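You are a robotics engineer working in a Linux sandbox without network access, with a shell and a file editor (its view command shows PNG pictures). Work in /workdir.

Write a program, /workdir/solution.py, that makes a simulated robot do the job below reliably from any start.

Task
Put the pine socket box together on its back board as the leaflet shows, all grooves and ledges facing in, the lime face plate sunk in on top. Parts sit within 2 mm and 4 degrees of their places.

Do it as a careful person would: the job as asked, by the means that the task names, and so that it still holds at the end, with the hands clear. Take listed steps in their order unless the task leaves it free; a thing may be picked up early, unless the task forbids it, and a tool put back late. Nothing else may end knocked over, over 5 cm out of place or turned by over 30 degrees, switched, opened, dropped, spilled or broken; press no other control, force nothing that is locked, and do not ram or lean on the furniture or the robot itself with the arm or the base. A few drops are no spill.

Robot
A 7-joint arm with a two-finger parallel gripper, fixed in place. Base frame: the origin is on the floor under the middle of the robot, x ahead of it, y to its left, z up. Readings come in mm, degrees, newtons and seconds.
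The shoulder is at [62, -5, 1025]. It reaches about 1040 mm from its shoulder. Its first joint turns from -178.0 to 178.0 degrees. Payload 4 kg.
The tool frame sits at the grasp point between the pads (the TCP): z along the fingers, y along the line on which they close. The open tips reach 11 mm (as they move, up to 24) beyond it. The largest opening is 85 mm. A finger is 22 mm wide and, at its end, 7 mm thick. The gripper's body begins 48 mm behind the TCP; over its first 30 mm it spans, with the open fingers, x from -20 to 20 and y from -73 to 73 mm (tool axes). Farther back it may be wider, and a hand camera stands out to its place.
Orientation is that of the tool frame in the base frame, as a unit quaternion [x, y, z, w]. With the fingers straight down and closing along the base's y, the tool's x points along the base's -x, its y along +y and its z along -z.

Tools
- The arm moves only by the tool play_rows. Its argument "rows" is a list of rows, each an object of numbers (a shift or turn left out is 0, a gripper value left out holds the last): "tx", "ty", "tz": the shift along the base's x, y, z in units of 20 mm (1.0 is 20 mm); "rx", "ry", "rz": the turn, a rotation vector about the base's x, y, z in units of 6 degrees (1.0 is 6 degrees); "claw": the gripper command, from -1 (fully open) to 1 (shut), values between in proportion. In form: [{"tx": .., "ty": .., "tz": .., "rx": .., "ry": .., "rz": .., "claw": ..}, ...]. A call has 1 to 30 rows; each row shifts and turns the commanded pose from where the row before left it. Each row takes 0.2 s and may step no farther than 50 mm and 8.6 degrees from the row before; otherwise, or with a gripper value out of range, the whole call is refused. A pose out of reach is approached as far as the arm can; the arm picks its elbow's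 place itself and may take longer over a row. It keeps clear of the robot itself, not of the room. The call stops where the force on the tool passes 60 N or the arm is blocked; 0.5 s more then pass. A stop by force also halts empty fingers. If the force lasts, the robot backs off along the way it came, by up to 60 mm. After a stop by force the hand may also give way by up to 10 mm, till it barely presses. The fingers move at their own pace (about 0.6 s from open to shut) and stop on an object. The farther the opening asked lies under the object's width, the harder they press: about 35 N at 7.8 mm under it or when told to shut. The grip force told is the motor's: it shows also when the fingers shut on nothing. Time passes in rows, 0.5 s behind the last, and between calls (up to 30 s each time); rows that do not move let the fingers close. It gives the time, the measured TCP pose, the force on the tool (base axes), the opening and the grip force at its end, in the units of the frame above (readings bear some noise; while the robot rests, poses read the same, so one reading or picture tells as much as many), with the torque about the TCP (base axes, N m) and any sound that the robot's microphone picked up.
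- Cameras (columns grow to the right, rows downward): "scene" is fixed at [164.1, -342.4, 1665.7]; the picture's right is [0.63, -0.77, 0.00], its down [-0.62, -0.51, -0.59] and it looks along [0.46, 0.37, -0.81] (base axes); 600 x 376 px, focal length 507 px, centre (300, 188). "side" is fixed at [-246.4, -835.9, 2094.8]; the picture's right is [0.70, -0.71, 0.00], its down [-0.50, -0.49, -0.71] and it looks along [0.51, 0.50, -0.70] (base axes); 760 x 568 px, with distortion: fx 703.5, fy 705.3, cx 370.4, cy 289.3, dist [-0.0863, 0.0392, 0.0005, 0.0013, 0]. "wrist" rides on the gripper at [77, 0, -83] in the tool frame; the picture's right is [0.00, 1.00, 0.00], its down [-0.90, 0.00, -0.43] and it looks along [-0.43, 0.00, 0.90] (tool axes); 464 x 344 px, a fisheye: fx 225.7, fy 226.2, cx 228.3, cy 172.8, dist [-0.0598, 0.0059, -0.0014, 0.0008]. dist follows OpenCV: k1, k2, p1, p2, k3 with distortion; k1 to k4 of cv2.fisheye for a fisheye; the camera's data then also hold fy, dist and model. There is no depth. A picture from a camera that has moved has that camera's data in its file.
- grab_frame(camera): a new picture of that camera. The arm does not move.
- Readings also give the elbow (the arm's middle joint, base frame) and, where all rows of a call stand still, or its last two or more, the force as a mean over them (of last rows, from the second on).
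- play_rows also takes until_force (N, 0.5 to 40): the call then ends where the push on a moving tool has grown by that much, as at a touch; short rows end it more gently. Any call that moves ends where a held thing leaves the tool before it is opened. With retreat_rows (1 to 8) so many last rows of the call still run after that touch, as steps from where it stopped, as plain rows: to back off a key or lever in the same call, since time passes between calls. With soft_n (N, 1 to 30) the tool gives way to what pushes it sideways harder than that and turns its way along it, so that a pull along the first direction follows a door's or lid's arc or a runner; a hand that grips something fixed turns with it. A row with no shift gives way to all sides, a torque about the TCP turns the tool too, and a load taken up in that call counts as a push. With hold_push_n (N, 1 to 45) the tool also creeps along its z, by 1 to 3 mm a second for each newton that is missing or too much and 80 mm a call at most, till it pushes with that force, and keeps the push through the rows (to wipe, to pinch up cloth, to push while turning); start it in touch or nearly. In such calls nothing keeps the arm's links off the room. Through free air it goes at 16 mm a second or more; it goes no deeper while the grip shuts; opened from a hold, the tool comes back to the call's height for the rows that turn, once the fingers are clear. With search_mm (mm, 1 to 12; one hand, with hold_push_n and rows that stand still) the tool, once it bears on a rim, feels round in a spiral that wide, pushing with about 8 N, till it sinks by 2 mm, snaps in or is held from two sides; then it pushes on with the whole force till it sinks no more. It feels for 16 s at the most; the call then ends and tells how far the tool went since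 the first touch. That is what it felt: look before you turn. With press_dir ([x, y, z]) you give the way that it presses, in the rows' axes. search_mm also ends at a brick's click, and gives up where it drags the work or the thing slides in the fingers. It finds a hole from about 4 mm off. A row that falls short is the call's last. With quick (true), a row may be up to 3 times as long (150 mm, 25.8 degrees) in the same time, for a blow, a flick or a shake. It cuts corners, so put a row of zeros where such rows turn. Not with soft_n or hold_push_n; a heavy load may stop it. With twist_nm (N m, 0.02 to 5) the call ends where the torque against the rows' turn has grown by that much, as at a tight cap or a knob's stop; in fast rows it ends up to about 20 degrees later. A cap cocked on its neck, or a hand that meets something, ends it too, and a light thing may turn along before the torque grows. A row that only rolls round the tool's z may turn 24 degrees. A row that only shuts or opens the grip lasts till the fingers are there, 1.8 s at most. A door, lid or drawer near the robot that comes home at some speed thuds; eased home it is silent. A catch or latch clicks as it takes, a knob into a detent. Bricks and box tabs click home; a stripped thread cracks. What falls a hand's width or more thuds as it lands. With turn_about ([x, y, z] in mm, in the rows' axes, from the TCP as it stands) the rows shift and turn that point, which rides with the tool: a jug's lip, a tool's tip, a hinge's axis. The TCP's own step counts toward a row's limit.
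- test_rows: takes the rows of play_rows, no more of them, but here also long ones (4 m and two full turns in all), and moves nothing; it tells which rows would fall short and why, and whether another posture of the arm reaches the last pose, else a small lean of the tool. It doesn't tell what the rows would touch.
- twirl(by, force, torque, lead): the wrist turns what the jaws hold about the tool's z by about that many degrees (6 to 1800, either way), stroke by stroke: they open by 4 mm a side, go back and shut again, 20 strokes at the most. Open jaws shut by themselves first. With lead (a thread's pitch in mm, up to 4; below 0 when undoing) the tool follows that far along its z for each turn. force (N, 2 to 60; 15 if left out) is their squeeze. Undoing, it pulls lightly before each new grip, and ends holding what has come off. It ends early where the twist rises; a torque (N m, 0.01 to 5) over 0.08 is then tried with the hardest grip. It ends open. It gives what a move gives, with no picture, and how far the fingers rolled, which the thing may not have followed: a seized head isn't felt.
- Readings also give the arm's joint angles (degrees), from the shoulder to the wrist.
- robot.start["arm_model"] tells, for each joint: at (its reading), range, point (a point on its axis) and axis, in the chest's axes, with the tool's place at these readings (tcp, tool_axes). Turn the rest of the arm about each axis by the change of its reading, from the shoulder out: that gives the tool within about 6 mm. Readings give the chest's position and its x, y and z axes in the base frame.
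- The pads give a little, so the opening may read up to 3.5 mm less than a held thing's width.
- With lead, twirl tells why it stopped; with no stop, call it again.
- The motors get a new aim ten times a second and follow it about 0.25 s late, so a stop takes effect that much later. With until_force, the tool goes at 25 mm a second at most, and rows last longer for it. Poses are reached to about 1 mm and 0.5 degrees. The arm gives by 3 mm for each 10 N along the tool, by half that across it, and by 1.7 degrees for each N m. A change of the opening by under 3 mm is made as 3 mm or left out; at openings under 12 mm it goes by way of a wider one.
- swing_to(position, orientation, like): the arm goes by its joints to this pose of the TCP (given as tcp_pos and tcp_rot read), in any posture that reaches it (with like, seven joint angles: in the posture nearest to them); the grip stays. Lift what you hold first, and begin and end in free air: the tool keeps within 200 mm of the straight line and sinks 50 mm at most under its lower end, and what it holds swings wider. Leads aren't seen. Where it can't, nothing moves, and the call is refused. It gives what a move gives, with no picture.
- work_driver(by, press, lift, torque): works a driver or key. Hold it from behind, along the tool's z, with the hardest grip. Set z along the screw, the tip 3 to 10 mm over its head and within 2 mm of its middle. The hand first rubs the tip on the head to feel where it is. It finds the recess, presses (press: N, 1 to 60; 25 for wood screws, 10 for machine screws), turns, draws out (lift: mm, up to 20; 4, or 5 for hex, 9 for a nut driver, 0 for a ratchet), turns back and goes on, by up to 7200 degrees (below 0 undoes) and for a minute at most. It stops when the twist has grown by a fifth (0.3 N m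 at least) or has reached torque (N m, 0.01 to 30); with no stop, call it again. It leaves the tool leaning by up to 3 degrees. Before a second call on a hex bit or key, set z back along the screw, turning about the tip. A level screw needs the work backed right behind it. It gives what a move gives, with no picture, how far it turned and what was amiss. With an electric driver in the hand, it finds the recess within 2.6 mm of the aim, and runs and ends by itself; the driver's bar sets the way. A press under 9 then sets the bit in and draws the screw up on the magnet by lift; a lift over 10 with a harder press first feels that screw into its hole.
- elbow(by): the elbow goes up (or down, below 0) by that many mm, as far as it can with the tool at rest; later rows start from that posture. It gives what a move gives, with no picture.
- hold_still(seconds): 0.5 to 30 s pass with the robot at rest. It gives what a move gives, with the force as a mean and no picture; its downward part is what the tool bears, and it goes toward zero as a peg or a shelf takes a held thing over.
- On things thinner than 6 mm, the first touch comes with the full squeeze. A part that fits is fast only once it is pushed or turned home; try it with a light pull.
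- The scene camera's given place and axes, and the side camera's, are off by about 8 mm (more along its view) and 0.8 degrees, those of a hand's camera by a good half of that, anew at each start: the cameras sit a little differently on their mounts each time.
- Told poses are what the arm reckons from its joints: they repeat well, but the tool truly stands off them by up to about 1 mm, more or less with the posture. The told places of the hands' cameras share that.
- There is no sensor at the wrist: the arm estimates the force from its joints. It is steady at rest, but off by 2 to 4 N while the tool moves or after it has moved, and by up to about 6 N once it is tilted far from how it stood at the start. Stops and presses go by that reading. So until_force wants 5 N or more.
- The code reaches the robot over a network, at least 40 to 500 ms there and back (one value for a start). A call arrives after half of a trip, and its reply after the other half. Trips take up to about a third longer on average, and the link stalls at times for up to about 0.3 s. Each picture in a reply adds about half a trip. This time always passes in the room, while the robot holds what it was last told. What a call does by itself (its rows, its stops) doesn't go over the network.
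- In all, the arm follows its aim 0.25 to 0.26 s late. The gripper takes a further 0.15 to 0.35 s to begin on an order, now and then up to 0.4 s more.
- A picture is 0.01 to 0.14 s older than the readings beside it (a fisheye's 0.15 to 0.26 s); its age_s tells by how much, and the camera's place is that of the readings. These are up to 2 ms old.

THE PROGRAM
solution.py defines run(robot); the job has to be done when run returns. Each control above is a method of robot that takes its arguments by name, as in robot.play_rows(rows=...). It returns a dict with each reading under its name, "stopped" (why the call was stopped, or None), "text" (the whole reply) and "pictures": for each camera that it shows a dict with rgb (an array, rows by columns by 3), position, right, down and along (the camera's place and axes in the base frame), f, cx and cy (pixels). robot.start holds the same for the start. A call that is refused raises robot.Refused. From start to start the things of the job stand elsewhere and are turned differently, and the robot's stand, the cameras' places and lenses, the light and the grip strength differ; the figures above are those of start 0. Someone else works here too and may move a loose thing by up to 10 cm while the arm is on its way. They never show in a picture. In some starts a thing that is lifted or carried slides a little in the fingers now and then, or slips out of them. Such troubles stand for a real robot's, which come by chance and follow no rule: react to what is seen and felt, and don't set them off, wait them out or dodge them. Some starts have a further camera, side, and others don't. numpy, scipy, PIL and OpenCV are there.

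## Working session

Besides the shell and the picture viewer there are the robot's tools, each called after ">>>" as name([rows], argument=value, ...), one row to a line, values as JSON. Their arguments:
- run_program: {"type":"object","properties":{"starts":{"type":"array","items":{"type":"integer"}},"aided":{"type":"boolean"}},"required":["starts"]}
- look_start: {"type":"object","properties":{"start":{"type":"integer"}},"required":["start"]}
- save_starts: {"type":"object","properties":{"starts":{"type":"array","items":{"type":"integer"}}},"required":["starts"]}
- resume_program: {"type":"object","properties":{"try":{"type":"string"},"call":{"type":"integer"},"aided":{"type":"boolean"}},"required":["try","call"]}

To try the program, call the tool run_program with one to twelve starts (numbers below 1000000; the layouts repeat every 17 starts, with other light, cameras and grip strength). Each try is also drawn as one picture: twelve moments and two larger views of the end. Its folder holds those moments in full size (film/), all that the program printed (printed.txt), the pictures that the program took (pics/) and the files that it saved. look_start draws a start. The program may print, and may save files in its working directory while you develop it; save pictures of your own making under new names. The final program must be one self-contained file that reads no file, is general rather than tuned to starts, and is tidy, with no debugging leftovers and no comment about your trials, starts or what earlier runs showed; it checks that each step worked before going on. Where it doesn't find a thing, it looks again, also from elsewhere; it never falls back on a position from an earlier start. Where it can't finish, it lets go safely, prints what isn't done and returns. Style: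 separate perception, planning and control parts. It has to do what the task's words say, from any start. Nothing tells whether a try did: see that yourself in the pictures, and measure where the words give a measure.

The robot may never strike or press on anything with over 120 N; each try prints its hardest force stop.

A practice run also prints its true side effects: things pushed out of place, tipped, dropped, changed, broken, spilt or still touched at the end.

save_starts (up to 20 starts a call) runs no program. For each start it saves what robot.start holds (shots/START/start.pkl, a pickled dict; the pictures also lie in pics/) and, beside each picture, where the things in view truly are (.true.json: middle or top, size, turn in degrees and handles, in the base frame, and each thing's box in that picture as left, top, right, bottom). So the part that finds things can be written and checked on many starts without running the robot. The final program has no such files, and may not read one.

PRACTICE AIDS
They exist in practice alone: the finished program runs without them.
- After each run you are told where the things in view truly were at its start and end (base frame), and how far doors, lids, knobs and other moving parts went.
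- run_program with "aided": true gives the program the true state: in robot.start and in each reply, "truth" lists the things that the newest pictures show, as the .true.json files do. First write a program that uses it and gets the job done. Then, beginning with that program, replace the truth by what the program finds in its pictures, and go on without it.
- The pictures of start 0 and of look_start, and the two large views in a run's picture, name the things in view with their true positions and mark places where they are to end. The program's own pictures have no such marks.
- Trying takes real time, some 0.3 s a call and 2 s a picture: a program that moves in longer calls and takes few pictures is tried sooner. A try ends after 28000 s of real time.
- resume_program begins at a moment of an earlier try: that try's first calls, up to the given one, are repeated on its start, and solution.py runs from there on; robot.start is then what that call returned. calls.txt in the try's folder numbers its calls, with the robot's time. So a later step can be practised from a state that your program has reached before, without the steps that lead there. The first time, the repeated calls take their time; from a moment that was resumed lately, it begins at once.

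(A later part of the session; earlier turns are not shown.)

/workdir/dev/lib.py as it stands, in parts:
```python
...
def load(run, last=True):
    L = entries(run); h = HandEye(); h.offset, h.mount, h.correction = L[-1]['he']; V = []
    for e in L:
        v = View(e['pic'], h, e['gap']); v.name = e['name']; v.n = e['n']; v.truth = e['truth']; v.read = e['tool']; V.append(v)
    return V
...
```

```bash
cd /workdir && cat dev/dbg.py dev/e6.py dev/e7.py dev/lib.py dev/m2.py dev/m3.py dev/m5.py
```

```text
import pickle as _pk
np.set_printoptions(precision=2, suppress=True, linewidth=200)
_LOG = []
_view0 = Arm.view
def _view(self, name=''):
    grab = self.robot.grab_frame; got = {}
    class _R:
        def __getattr__(s, k): return getattr(robot, k)
        def grab_frame(s, **k): got['r'] = grab(**k); return got['r']
    robot = self.robot; self.robot = _R()
    try: v = _view0(self)
    finally: self.robot = robot
    r = got['r']; data = r["pictures"]["wrist"]; h = self.hand_eye
    v.n = len(_LOG); v.truth = r.get('truth')
    _LOG.append(1)
    with open('views.pkl', 'ab') as f:
        _pk.dump(dict(n=v.n, name=name, pic=data, gap=self.gap, tool=self.tool, he=(h.offset, h.mount, h.correction), truth=v.truth), f)
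    cv2.imwrite(f'v{v.n:03d}_{name}.png', data['rgb'][:, :, ::-1])
    return v
Arm.view = _view
_OUT = open("log.txt", "w", buffering=1)
def log(*a): print(*a, file=_OUT)
def rep(a, tag):
    r = a.reading
    log(f"{tag:8s} t={r['time_s']:.1f} p={a.tool[:3,3]} err={(a.tool-a.aim)[:3,3]} {untwist(a.tool@inv(a.aim))[3:]} F={a.force} M={r['torque']} gap={a.gap} {r['grasp_force']} {(r['stopped'] or '')[:150]}", [l for l in r['text'].split('\n')[9:] if not l.startswith(('chest', 'joints', 'stopped in', 'elbow'))])
def P4(T): return np.r_[T[:3, 3], Rotation.from_matrix(T[:3, :3]).as_euler('ZYX', degrees=True)]
FLAT = (5, 5, 3, .1, .1, 5)
def aim_at(point, yaw, height, back=None, side=0, pitch=0):
    back = 77 - .3 * (height + 83) if back is None else back
    return tool_down(point[0], point[1], point[2], yaw) @ pose(pitch=pitch) @ pose(-back, side, -height)
def run(robot):
    a = Arm(robot)
    a.move(tool_down(450, 200, 1000, 180))
    board = pose(670, -25, 755, 90)
    vs = []
    for yaw, h, side, pitch in ((90, 90, 50, 0), (135, 130, -40, 0), (180, 70, 0, 25), (180, 70, 50, 0), (270, 90, 50, 0), (270, 110, -40, -10)):
        a.move(aim_at(board[:3, 3], yaw, h, None, side, pitch)); vs.append(a.view('cal'))
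    f = calibrate(a.hand_eye, board, vs); board = f.pose
    print(P4(board), f.support, f.spread, untwist(a.hand_eye.correction), a.hand_eye.offset[:3, 3])
    table = board[2, 3] - 15
    placed = []
    def place(shape, H, T, tag, depth, others, push=12):
        """T: seated pose; depth: how far above it the first contact is"""
        nonlocal board
        G = T @ inv(H)
        a.move(at_height(a.aim, 860)); a.move(at_height(G, 860)); a.move(shifted(G, z=depth + 6), step=15); v = a.view(tag + '_hover'); rep(a, 'hover')
        f = fit_pose(shape, v.tool @ H, [v], (2, 2, 2, 2, 2, 2), others); print('held', P4(inv(v.tool @ H) @ f.pose), f.support, f.count, f.spread)
        f = fit_pose(BOARD, board, [v], FLAT, others + [(shape, v.tool @ H)]); print('board', P4(inv(board) @ f.pose), f.support, f.count, f.spread)
        a.move(shifted(G, z=-6), step=1.5, until_force=6); rep(a, 'down'); print('  above', a.tool[2, 3] - G[2, 3])
        if a.tool[2, 3] - G[2, 3] > 1.5:
            a.play([a.aim] * 2, hold_push_n=push, search_mm=4); rep(a, 'search'); print('  above', a.tool[2, 3] - G[2, 3])
        for j in range(4):
            a.move(shifted(a.aim, z=-3), step=1); rep(a, 'push'); print('  above', a.tool[2, 3] - G[2, 3])
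            if a.force[2] > 15: break
        a.move(at_height(a.aim, a.tool[2, 3] + .5), step=3); rep(a, 'relax')
        a.grip(a.gap + 14); rep(a, 'open'); a.move(shifted(a.aim, z=70)); v = a.view(tag + '_after')
        f = fit_pose(shape, T, [v], (2, 2, 2, 2, 2, 2), others); print('placed', P4(inv(T) @ f.pose), f.support, f.count, f.spread)
        placed.append((shape, T))
    def pick(shape, T, H, gap, tag, others=(), fit=True):
        a.move(at_height(a.aim, 860)); a.move(at_height(T @ inv(H), 860), gap=gap); vs = []
        for up in (70, 28):
            a.move(shifted(T @ inv(H), z=up), gap=gap); vs.append(a.view(tag + '_pre'))
            if fit:
                f = fit_pose(shape, T, vs, (3, 3, .3, .05, .05, 3), others, span=(3, 3, 0, 0, 0, 2)); T = f.pose; print(tag, P4(T), f.support, f.count, f.spread)
        a.move(T @ inv(H), step=5, rest=2, until_force=8); rep(a, 'pre')
        a.grip(0); rep(a, 'grip'); H2 = inv(a.tool) @ T; print('H', P4(inv(H) @ H2))
        a.move(shifted(a.aim, z=14), step=3); rep(a, 'lift'); a.move(shifted(a.aim, z=30)); v = a.view(tag + '_held')
        H2[1, 3] = H[1, 3]; H2[:3, :3] = H[:3, :3]
        f = fit_pose(shape, v.tool @ H2, [v], (2, 2, 2, 2, 2, 2), others); print('held', P4(inv(v.tool @ H2) @ f.pose), f.support, f.count, f.spread)
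        return H2
    blk = pose(506, -35, table + 6, -95); vs = []
    for yaw in (180, 265):
        a.move(aim_at(blk[:3, 3], yaw, 100)); vs.append(a.view('block'))
    f = fit_pose(BLOCK, blk, vs, (3, 3, .3, .05, .05, 3), span=(3, 3, 0, 0, 0, 2)); blk = f.pose; print('block', P4(blk), f.support)
    for k, (hx, hy) in enumerate(HOLES):
        D = blk @ pose(-60 + 40 * k, 0, 13)
        H = inv(tool_down(0, 0, 24.3, 0))
        H = pick(DOWEL, D, H, 24, 'dowel', [(BLOCK, blk)], fit=False)
        place(DOWEL, H, board @ pose(hx, hy, 6, 90), 'dowel', 9, list(placed))
    for (x, y, yaw), T in zip(((597, -189, 166), (692, -267, 7)), (pose(0, -33, 20, 180), pose(0, 33, 20, 0))):
        H = inv(tool_down(-15, 0, 24.3, 0 if yaw > 90 else 180)) if yaw > 90 else inv(tool_down(15, 0, 24.3, 180))
        H = pick(SIDE, pose(x, y, table + 20, yaw), H, 36, 'side')
        place(SIDE, H, board @ T, 'side', 21, list(placed))
    for (x, y, yaw), T, g in zip(((495, 217, 52 - 90), (647, 363, -159 - 90)), (pose(-92, 0, 20, 90), pose(92, 0, 20, -90)), (0, 180)):
        H = inv(tool_down(0, 0, 24.3, g))
        H = pick(END, pose(x, y, table + 20, yaw), H, 34, 'end')
        place(END, H, board @ T, 'end', 40, list(placed))
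    H = inv(tool_down(30, 0, 24.3 - 6, 270))
    H = pick(PLATE, pose(580, 345, table + 14, -90), H, 34, 'plate')
    place(PLATE, H, board @ pose(0, 0, 38, 180), 'plate', 4, list(placed))
    for yaw, h, pitch in ((180, 60, 0), (180, 60, 25), (270, 60, 0), (90, 60, 0)):
        a.move(at_height(a.aim, 880)); a.move(aim_at(np.array([570, 345, 760]), yaw, h + 30, 30, 0, pitch)); a.view('rest')
def aim_at(point, yaw, height, back=None, side=0, pitch=0):
    back = 77 - .3 * (height + 83) if back is None else back
    return tool_down(point[0], point[1], point[2], yaw) @ pose(pitch=pitch) @ pose(-back, side, -height)
def run(robot):
    a = Arm(robot)
    a.move(at_height(a.aim, 1060))
    truth = {}
    for radius, pitch, bearings in ((470, 35, (-44, -22, 0, 22, 44)), (470, 0, (44, 22, 0, -22, -44))):
        for b in bearings:
            a.move(pose(*a.base, 0, b) @ tool_down(radius, 0, 1060, 180) @ pose(pitch=pitch), step=45); v = a.view('survey'); rep(a, 'survey')
            for t in v.truth['things'] if isinstance(v.truth, dict) else v.truth: truth[t['name'], tuple(t['centre'])] = t
    c = [t for t in truth.values() if t['name'] == 'back board']
    log(sorted(truth))
    if not c: return
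    board = pose(*c[0]['centre'][:2], 755, 90)
    a.move(tool_down(500, board[1, 3], 1000, 180))
    for yaw, h, side, pitch in ((90, 90, 40, 0), (135, 110, -40, 10), (180, 70, 0, 25), (180, 70, -50, 0), (270, 70, 40, 0), (250, 110, -30, -10)):
        a.move(aim_at(board[:3, 3], yaw, h, None, side, pitch)); a.view('cal'); rep(a, 'cal')
import sys, pickle, glob
_src = ''.join(open(f).read() for f in sorted(glob.glob('/workdir/src/*.py')))
open('/workdir/tmp/sol_all.py', 'w').write(_src)
sys.path.insert(0, '/workdir/tmp')
from sol_all import *
np.set_printoptions(precision=2, suppress=True, linewidth=200)
def P4(T): return np.r_[T[:3, 3], Rotation.from_matrix(T[:3, :3]).as_euler('ZYX', degrees=True)]
def entries(run):
    L = []
    with open(f'/workdir/runs/{run}/views.pkl', 'rb') as f:
        while True:
            try: L.append(pickle.load(f))
            except EOFError: return L
def load(run, last=True):
    L = entries(run); h = HandEye(); h.offset, h.mount, h.correction = L[-1]['he']; V = []
    for e in L:
        v = View(e['pic'], h, e['gap']); v.name = e['name']; v.n = e['n']; v.truth = e['truth']; v.read = e['tool']; V.append(v)
    return V
def overlay(v, items, S=2, col=None):
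    im = cv2.resize(v.rgb[:, :, ::-1], None, fx=S, fy=S, interpolation=cv2.INTER_CUBIC)
    for k, (shape, T) in enumerate(items):
        p = EdgeProbes(v, shape, T, [o for j, o in enumerate(items) if j != k], 0)
        for u in p.pixels: cv2.circle(im, tuple(((u + .5) * S - .5).round().astype(int)), 1, col or [(255, 255, 0), (255, 0, 255), (0, 255, 255), (255, 0, 0)][k % 4], -1)
    cv2.putText(im, f'{getattr(v,"n","")} {getattr(v,"name","")}', (5, 20), 0, .6, (0, 255, 255), 2)
    return im
def mont(out, ims, cols):
    ims = list(ims)
    while len(ims) % cols: ims.append(ims[0] * 0)
    cv2.imwrite(out, np.vstack([np.hstack(ims[i:i + cols]) for i in range(0, len(ims), cols)]))
from lib import *
RUNS=[f'009_start{s}' for s in range(17,26)]+[f'010_start{s}' for s in range(26,34)]
if __name__=='__main__':
    ims=[]
    for r in RUNS:
        V=load(r); im=V[2].rgb[:240,:,::-1].copy(); cv2.putText(im,r[-2:],(5,20),0,.6,(0,255,255),2); ims.append(im)
        px=V[2].rgb.reshape(-1,3).astype(float); g=(px[:,1]>1.2*px[:,0])&(px[:,1]>px[:,2])&(px[:,1]>30)&(px[:,2]>.6*px[:,1])
        q=np.log(px[g]/px[g][:,1:2]); print(r,np.median(px[g],0),np.percentile(q[:,0],[5,50,95]),np.percentile(q[:,2],[5,50,95]))
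    mont('../tmp/a.png',ims,4)
from lib import *
from m2 import RUNS
def truth(V):
    T={}
    for v in V:
        for t in (v.truth['things'] if isinstance(v.truth,dict) else v.truth): T[t['name'],tuple(t['centre'])]=t
    return list(T.values())
SH={'long side':(SIDE,0),'end piece':(END,-90),'lime face plate':(PLATE,0),'dowel block':(BLOCK,0),'back board':(BOARD,0)}
def tpose(t):
    T=pose(*t['centre'],t['yaw']+SH[t['name']][1]); return shifted(T,z=6) if t['name']=='back board' else T
if __name__=='__main__':
  S={}
  for r in RUNS:
    V=load(r); h=V[0].hand_eye; h.pairs=[(v.read,v.told) for v in V]; TT=truth(V)
    b=[tpose(t) for t in TT if t['name']=='back board'][0]
    f=calibrate(h,b,V[10:]); print(r,P4(inv(b)@f.pose),'%.2f'%f.support,untwist(h.correction),h.offset[:2,3])
    px=V[2].image.reshape(-1,3); g=(px[:,1]>1.15*px[:,0])&(px[:,1]>px[:,2])&(px[:,1]>30)&(px[:,2]>.6*px[:,1]); ref=np.median(px[g],0); gain=ref[1]/ref*np.exp([-.28,0,-.15])
    for t in TT:
        if t['name'] in SH:
            s=SH[t['name']][0]; P=np.c_[np.linspace(-.4,.4,20)*s.size[0],np.full(20,24 if s is PLATE else 2),np.full(20,s.high[2])]
        elif 'leaflet' in t['name']: P=np.c_[np.linspace(-190,190,20),np.full(20,-92),np.full(20,-125)]
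        else: continue
        P=apply(tpose(t) if t['name'] in SH else pose(*t['centre'],t['yaw']),P)
        for v in V:
            u=v.pixels(P); ok=v.inside(u)&v.unblocked(P)
            if ok.any():
                c=sample(v.image,u[ok][None])[0]*gain+5; S.setdefault(t['name'],[]).append(np.c_[np.log(c[:,[0,2]]/c[:,1:2]),c[:,1]])
  for k,a in S.items(): print(k,np.percentile(np.vstack(a),[2,10,50,90,98],axis=0).T.tolist().__class__ and np.percentile(np.vstack(a),[2,10,50,90,98],axis=0).T.round(2).tolist())
from m3 import *
import time
from multiprocessing import Pool
cv2.setNumThreads(1)
def one(r):
    V=load(r); TT=truth(V); t0=time.time(); b=[tpose(t) for t in TT if t['name']=='back board'][0]; out=[]
    h=V[0].hand_eye; h.pairs=[(v.read,v.told) for v in V[:10]]; h.solve()
    T,half=find_table(V[:5]); c=apply(T,[[sx*half[0],sy*half[1],0] for sx in(1,-1) for sy in (1,-1)]); lo,hi=c.min(0)[:2]-30,c.max(0)[:2]+30
    o=Overview(V[:10],lo,hi); f,s=find_board(o,T[2,3]); out.append(f'{r} z{T[2,3]} board {s:.2f} {f.support:.2f} {P4(inv(b)@f.pose)[:4]}')
    h.pairs=[(v.read,v.told) for v in V]; g=calibrate(h,f.pose,V[10:]); g=calibrate(h,g.pose,V[10:]); z=g.pose[2,3]-15; out[-1]+=f' {g.support:.2f} {P4(inv(b)@g.pose)[:4]}'
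    foot,s=find_leaflet(o,z); lt=[t for t in TT if 'leaflet' in t['name']]
    if lt: out[-1]+=f" leaf {s:.2f} {P4(inv(pose(*lt[0]['centre'],lt[0]['yaw']))@foot)[[0,1,3]]}"
    lf=[(LEAFLET,foot@pose(roll=-20)@pose(z=141))]
    o=Overview(V,lo,hi,others=lf)
    for name,col,dz,n in(('long side',RED,20,2),('end piece',TAN,20,2),('lime face plate',LIME,14,1),('dowel block',TAN,6,1)):
        line='   '+name[:5]
        for s,f in find_part(o,SH[name][0],col,z+dz,lf,n+2):
            d=min(norm((tpose(t)-f.pose)[:2,3]) for t in TT if t['name']==name); line+=f' ({s:.2f} {f.support:.2f} d{d:.0f})'
        out.append(line)
    return out[0]+' %.0fs\n'%(time.time()-t0)+''.join(out[1:])
with Pool(2) as p:
    for o in p.imap(one,RUNS): print(o)
```

View /workdir/start0/pics/000_scene.png

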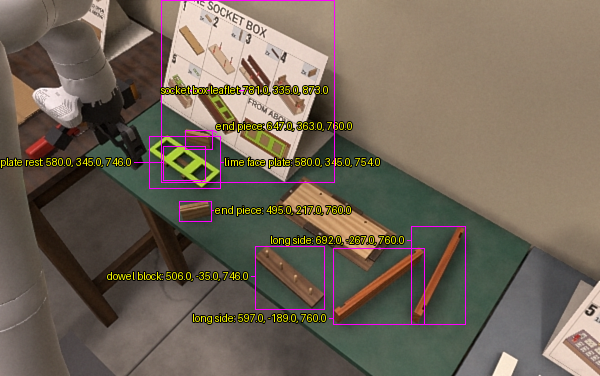

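```bash
cd /workdir && ls runs runs/008_start0 | head -100; cat dev/mont.py dev/crop.py; python3 -c "
import pickle
s=pickle.load(open('shots/0/start.pkl','rb'))
print(s.keys()); print(s['arm_model']); print(s['text'])"
```

```text
runs:
002_start1
003_start0
004_start0
005_start0
006_start0
007_start0
007_start9
008_start0
009_start17
009_start18
009_start19
009_start20
009_start21
009_start22
009_start23
009_start24
009_start25
010_start26
010_start27
010_start28
010_start29
010_start30
010_start31
010_start32
010_start33
011_start21
011_start24

runs/008_start0:
calls.txt
film
film.png
pics
printed.txt
solution.py
v000_cal.png
v001_cal.png
v002_cal.png
v003_cal.png
v004_cal.png
v005_cal.png
v006_block.png
v007_block.png
v008_dowel_pre.png
v009_dowel_pre.png
v010_dowel_held.png
v011_dowel_hover.png
v012_dowel_after.png
v013_dowel_pre.png
v014_dowel_pre.png
v015_dowel_held.png
v016_dowel_hover.png
v017_dowel_after.png
v018_dowel_pre.png
v019_dowel_pre.png
v020_dowel_held.png
v021_dowel_hover.png
v022_dowel_after.png
v023_dowel_pre.png
v024_dowel_pre.png
v025_dowel_held.png
v026_dowel_hover.png
v027_dowel_after.png
v028_side_pre.png
v029_side_pre.png
v030_side_held.png
v031_side_hover.png
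v032_side_after.png
v033_side_pre.png
v034_side_pre.png
v035_side_held.png
v036_side_hover.png
v037_side_after.png
v038_end_pre.png
v039_end_pre.png
v040_end_held.png
v041_end_hover.png
v042_end_after.png
v043_end_pre.png
v044_end_pre.png
v045_end_held.png
v046_end_hover.png
v047_end_after.png
v048_plate_pre.png
v049_plate_pre.png
v050_plate_held.png
v051_plate_hover.png
v052_plate_after.png
v053_rest.png
v054_rest.png
v055_rest.png
v056_rest.png
views.pkl
import sys,cv2,numpy as np
out=sys.argv[1]; cols=int(sys.argv[2]); sc=float(sys.argv[3])
ims=[]
for f in sys.argv[4:]:
    im=cv2.imread(f); im=cv2.resize(im,None,fx=sc,fy=sc,interpolation=cv2.INTER_CUBIC if sc>1 else cv2.INTER_AREA)
    cv2.putText(im,f.split('/')[-1][:-4],(5,20),0,0.6,(0,255,255),2); ims.append(im)
H=max(i.shape[0] for i in ims); W=max(i.shape[1] for i in ims)
ims=[cv2.copyMakeBorder(i,0,H-i.shape[0],0,W-i.shape[1],0) for i in ims]
while len(ims)%cols: ims.append(ims[0]*0)
cv2.imwrite(out,np.vstack([np.hstack(ims[i:i+cols]) for i in range(0,len(ims),cols)]))
import sys,cv2,numpy as np
# usage: out cols size file:cx:cy:half ...
out=sys.argv[1]; cols=int(sys.argv[2]); S=int(sys.argv[3]); ims=[]
for a in sys.argv[4:]:
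    f,cx,cy,h=a.split(':'); cx,cy,h=int(cx),int(cy),int(h)
    im=cv2.copyMakeBorder(cv2.imread(f),200,200,200,200,0)[cy-h+200:cy+h+200,cx-h+200:cx+h+200]
    im=cv2.resize(im,(S,S),interpolation=cv2.INTER_CUBIC)
    cv2.putText(im,f.split('/')[-1][:-4],(5,20),0,0.6,(0,255,255),1); ims.append(im)
while len(ims)%cols: ims.append(ims[0]*0)
cv2.imwrite(out,np.vstack([np.hstack(ims[i:i+cols]) for i in range(0,len(ims),cols)]))
dict_keys(['stopped', 'text', 'time_s', 'tcp_pos', 'tcp_rot', 'wrist_force', 'torque', 'finger_gap', 'grasp_force', 'joint angles', 'elbow', 'chest position', 'chest axes', 'pictures', 'arm_model'])
{'at': [22.28, 22.62, -21.07, 89.4, 8.48, 69.56, 135.19], 'range': [[-175.0, 175.0], [-126.0, 126.0], [-175.0, 175.0], [2.0, 145.0], [-175.0, 175.0], [-117.0, 117.0], [-175.0, 175.0]], 'point': [[60.0, 0.0, -128.4], [62.0, -5.0, 0.0], [139.3, 19.8, 194.2], [210.0, 55.2, 389.3], [344.2, 197.6, 317.4], [414.5, 267.7, 280.4], [414.4, 267.8, 112.9]], 'axis': [[0.0, 0.0, 1.0], [-0.3791, 0.9253, 0.0], [-0.3558, -0.1458, -0.9231], [-0.6609, 0.7376, 0.1383], [-0.6644, -0.6607, 0.3492], [-0.7051, 0.7091, 0.0001], [0.0001, 0.0, 1.0]], 'slides': [False, False, False, False, False, False, False], 'tcp': [414.3, 267.8, -29.1], 'tool_axes': [[-1.0, -0.0004, 0.0001], [-0.0004, 1.0, 0.0], [-0.0001, 0.0, -1.0]]}
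time_s: 0.0
tcp_pos: [414.0, 267.9, 995.6]
tcp_rot: [0.0, 1.0, 0.0, 0.0]
wrist_force: [0.0, 0.0, 0.0]
torque: [0.0, 0.0, 0.0]
finger_gap: 85.2
grasp_force: 0.1
joint angles: [22.3, 22.6, -21.1, 89.4, 8.5, 69.6, 135.2]
elbow: [210.2, 55.1, 1414.1]
chest position: [0.1, 0.0, 1024.7]
chest axes: [[1.0, 0.0004, 0.0], [-0.0004, 1.0, 0.0], [0.0, 0.0, 1.0]]
```

```bash
cd /workdir && R=runs/008_start0; python3 dev/mont.py tmp/a.png 4 1 $R/v007* $R/v009* $R/v010* $R/v011* $R/v028* $R/v029* $R/v031* $R/v037* $R/v038* $R/v039* $R/v041* $R/v047* $R/v048* $R/v049* $R/v051* $R/v052*; cat $R/printed.txt | grep -v "^\(hover\|down\|push\|relax\|open\|pre\|grip\|lift\|search\)" | head -120
```

```text
[670.   -24.72 753.86  89.86   0.04  -0.11] 0.9510520427084345 [0.05 0.03 0.14 0.07 0.04 0.05 0.15 0.15 0.15 0.05 0.04 0.05] [-2.07  2.81  0.49 -0.01 -0.5   0.02] [-1.07 -1.97  0.  ]
block [505.41 -34.35 744.4  -94.72   0.01   0.  ] 0.8950347163418986
H [-0.38 -0.85  0.51 -0.26 -0.   -0.16]
held [ 1.05  0.45 -0.15  0.   -1.52 -0.12] 0.7032538998632877 25 [1.07 0.15 1.51 0.59 0.98 2.  ]
held [ 0.58  0.32  0.06  0.   -0.69 -0.29] 0.6660292809317567 27 [1.06 0.16 1.49 0.62 0.95 2.  ]
board [-0.15  0.26  0.28  0.04  0.04 -0.  ] 0.9614249638101786 206 [0.09 0.04 0.11 0.09 0.07 0.04]
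  above 8.346549129455298
  above -1.2534508705447251
  above -1.3534508705446342
  above -1.3534508705446342
  above -1.8534508705446342
placed [ 1.72  1.08 -0.71  0.04 -3.53 -0.21] 0.8478030673675159 64 [0.74 0.08 1.73 0.5  0.68 2.  ]
H [ 0.23  0.38  0.7  -0.26 -0.06  0.25]
held [ 0.89  0.27  0.14 -0.01 -1.2   0.36] 0.6875192135068315 27 [1.07 0.19 1.48 0.71 0.93 2.  ]
held [-0.01  0.2   0.54  0.01  1.55  0.51] 0.5928613590784807 28 [1.04 0.21 1.45 0.77 0.98 2.  ]
board [-0.8  -0.65  0.06  0.08 -0.02 -0.01] 0.9495458276246965 197 [0.09 0.05 0.11 0.09 0.07 0.04]
  above 6.464214919732854
  above -1.335785080267101
  above -1.335785080267101
  above -1.835785080267101
placed [ 0.87  1.05 -1.25  0.03 -3.97 -0.79] 0.7765985686384755 64 [0.74 0.09 1.74 0.54 0.69 2.  ]
H [ 0.4   0.2   0.1  -0.1  -0.08 -0.24]
held [0.4  0.04 1.34 0.01 1.11 1.01] 0.7481909682766874 27 [1.02 0.16 1.45 0.61 0.85 2.  ]
held [-1.12 -0.21  0.41  0.    2.45 -0.38] 0.7385010353281648 30 [1.04 0.15 1.46 0.65 1.01 2.  ]
board [-0.49  0.07  0.34  1.37  0.    0.01] 0.9665844775155445 122 [0.15 0.12 0.18 0.1  0.09 0.07]
  above 8.409495943174534
  above -0.5905040568254663
  above -0.690504056825489
  above -0.690504056825489
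  above -0.5905040568254663
  above -0.7905040568255117
placed [ 1.12 -0.53  0.5   0.01  4.09  0.17] 0.6924889975901805 64 [0.72 0.11 1.76 0.76 0.84 2.  ]
H [ 0.29 -0.47  0.19 -0.1  -0.   -0.16]
held [ 0.88  0.81  0.26  0.03  1.47 -0.28] 0.7030695074674583 42 [1.06 0.1  1.51 0.51 0.94 2.  ]
held [ 0.61  0.07  0.09  0.02 -0.71 -0.61] 0.672620447714965 28 [1.09 0.18 1.48 0.71 1.08 2.  ]
board [0.21 0.1  0.5  1.14 0.01 0.02] 0.9699669334245059 118 [0.13 0.12 0.19 0.1  0.09 0.07]
  above -0.6691852825202886
  above -0.6691852825202886
  above -0.7691852825203114
  above -0.8691852825202204
  above -0.9691852825202432
placed [0.06 0.53 0.08 0.03 3.78 0.69] 0.6709438248621873 64 [0.75 0.12 1.76 0.78 0.86 2.  ]
side [ 597.15 -189.15  759.01  165.75   -0.     -0.  ] 0.7394856799467552 272 [0.16 0.05 0.27 0.05 0.05 0.04]
side [ 597.01 -189.25  759.05  165.71   -0.     -0.01] 0.7701561127453481 435 [0.11 0.04 0.25 0.05 0.05 0.03]
H [-0.11  0.28 -0.25 -0.04  0.01  0.1 ]
held [ 0.47  0.1   0.34 -0.1   0.34  0.52] 0.8071470051847824 121 [0.11 0.16 0.54 0.38 0.33 0.08]
held [ 0.38  0.17 -0.26 -0.04  0.25  0.33] 0.8288460503565702 120 [0.09 0.17 0.54 0.4  0.32 0.08]
board [-0.35  0.48  0.06  0.17  0.01 -0.  ] 0.9839549858331708 63 [0.39 1.34 2.88 0.1  0.1  0.12]
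  above 0.031182271401576145
  above -0.06881772859844659
  above -0.06881772859844659
  above -0.3688177285984011
  above -0.46881772859842386
placed [-0.41 -0.23  0.48 -0.29  0.33 -0.02] 0.8434213319470241 215 [0.16 0.14 0.67 0.42 0.46 0.04]
side [ 691.75 -266.82  758.96    6.74    0.     -0.  ] 0.8912743018738242 207 [0.16 0.05 0.27 0.05 0.05 0.04]
side [ 691.62 -266.84  759.07    6.75    0.     -0.01] 0.8675818587861387 373 [0.11 0.04 0.25 0.05 0.05 0.03]
H [-0.35  0.24  0.07  0.1   0.   -0.01]
held [-0.33 -0.2  -0.23 -0.01  0.01  0.07] 0.8450743785016344 129 [0.07 0.14 0.52 0.33 0.3  0.07]
held [-0.39 -0.17 -0.48 -0.16 -0.19 -0.08] 0.8646267933399143 129 [0.07 0.14 0.52 0.32 0.31 0.07]
board [-0.42 -0.   -0.02  0.06  0.   -0.  ] 0.9971234466064007 15 [0.41 5.   2.99 0.1  0.1  0.52]
  above 0.38251602853029
  above 0.38251602853029
  above 0.38251602853029
  above 0.28251602853026725
  above 0.28251602853026725
placed [-0.51 -0.25  0.16 -0.21  0.14 -0.8 ] 0.8812879056960803 209 [0.17 0.34 0.73 1.04 0.52 0.04]
end [494.85 217.2  758.93 -38.66  -0.    -0.  ] 0.8547286377192164 165 [0.2  0.06 0.28 0.05 0.05 0.16]
end [494.74 217.08 758.99 -38.44  -0.01  -0.02] 0.8205442117954991 300 [0.16 0.04 0.26 0.05 0.05 0.11]
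H [ 0.95 -0.11  0.29  0.25 -0.15 -0.09]
held [-0.16 -0.03  0.19 -0.08 -0.64 -0.14] 0.9168120142028178 132 [0.24 0.07 0.4  0.21 0.31 0.12]
held [ 0.36  0.03 -0.27 -0.19 -0.92  0.12] 0.8998916992162972 102 [0.26 0.09 0.4  0.22 0.34 0.15]
board [ 0.36 -1.13 -0.33  0.08 -0.    0.  ] 0.7891165512395615 96 [0.17 0.12 0.35 0.1  0.1  0.09]
  above -0.03150250391070131
  above -0.13150250391072404
  above -0.2315025039106331
  above -0.03150250391070131
  above -0.13150250391072404
placed [-1.05 -1.02  0.47  0.04  0.28 -0.24] 0.8402961604005355 123 [0.8  0.42 1.2  1.34 1.05 0.19]
end [646.96 363.11 758.93 111.53  -0.     0.  ] 0.8146624133171106 135 [0.2  0.07 0.29 0.05 0.05 0.17]
end [646.84 363.07 759.17 111.29   0.     0.01] 0.828271895524952 270 [0.15 0.04 0.25 0.05 0.05 0.11]
H [-0.08  0.14 -0.53  0.1   0.26 -0.02]
held [-0.03  0.13  0.2  -0.44  0.02  0.59] 0.8177370014604265 102 [0.27 0.1  0.42 0.22 0.33 0.18]
held [-0.62 -0.07 -0.23 -0.27 -0.5   0.36] 0.8180048552421795 104 [0.24 0.1  0.39 0.24 0.36 0.17]
board [-0.33  0.23  0.01  0.79 -0.    0.  ] 0.8569697466679094 40 [0.31 0.81 2.97 0.1  0.1  0.43]
  above 0.46345181351807696
  above 0.2634518135180315
  above 0.2634518135180315
  above 0.16345181351800875
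  above 0.0634518135180997
placed [ 0.37  0.64  1.29  0.27  1.02 -1.29] 0.8854072141290804 124 [0.81 0.41 1.23 1.26 1.08 0.19]
plate [579.92 345.31 753.12 -90.14  -0.     0.  ] 0.696242269470781 397 [0.06 0.07 0.14 0.05 0.05 0.06]
plate [579.93 345.31 753.17 -90.12  -0.01  -0.02] 0.6878154808149795 705 [0.05 0.05 0.09 0.05 0.04 0.04]
H [-0.1  -0.36 -0.41 -0.01 -0.35  0.21]
held [-0.26  0.    0.11  0.03 -0.48  0.83] 0.778520101625422 228 [0.1  0.09 0.11 0.28 0.12 0.07]
held [-0.2   0.01 -0.01 -0.04 -0.45  0.76] 0.8053010709765842 228 [0.1  0.09 0.12 0.26 0.13 0.07]
board [ 0.  0.  0. -0.  0. -0.] 0.0 0 [5.  5.  3.  0.1 0.1 5. ]
  above 1.4033407642551765
  above 1.3033407642551538
  above 1.3033407642551538
  above 1.203340764255131
  above 0.9033407642551765
placed [-0.52 -0.13  1.26 -0.05  0.01 -0.01] 0.7565126022397229 345 [0.08 0.09 0.19 0.28 0.18 0.09]
```

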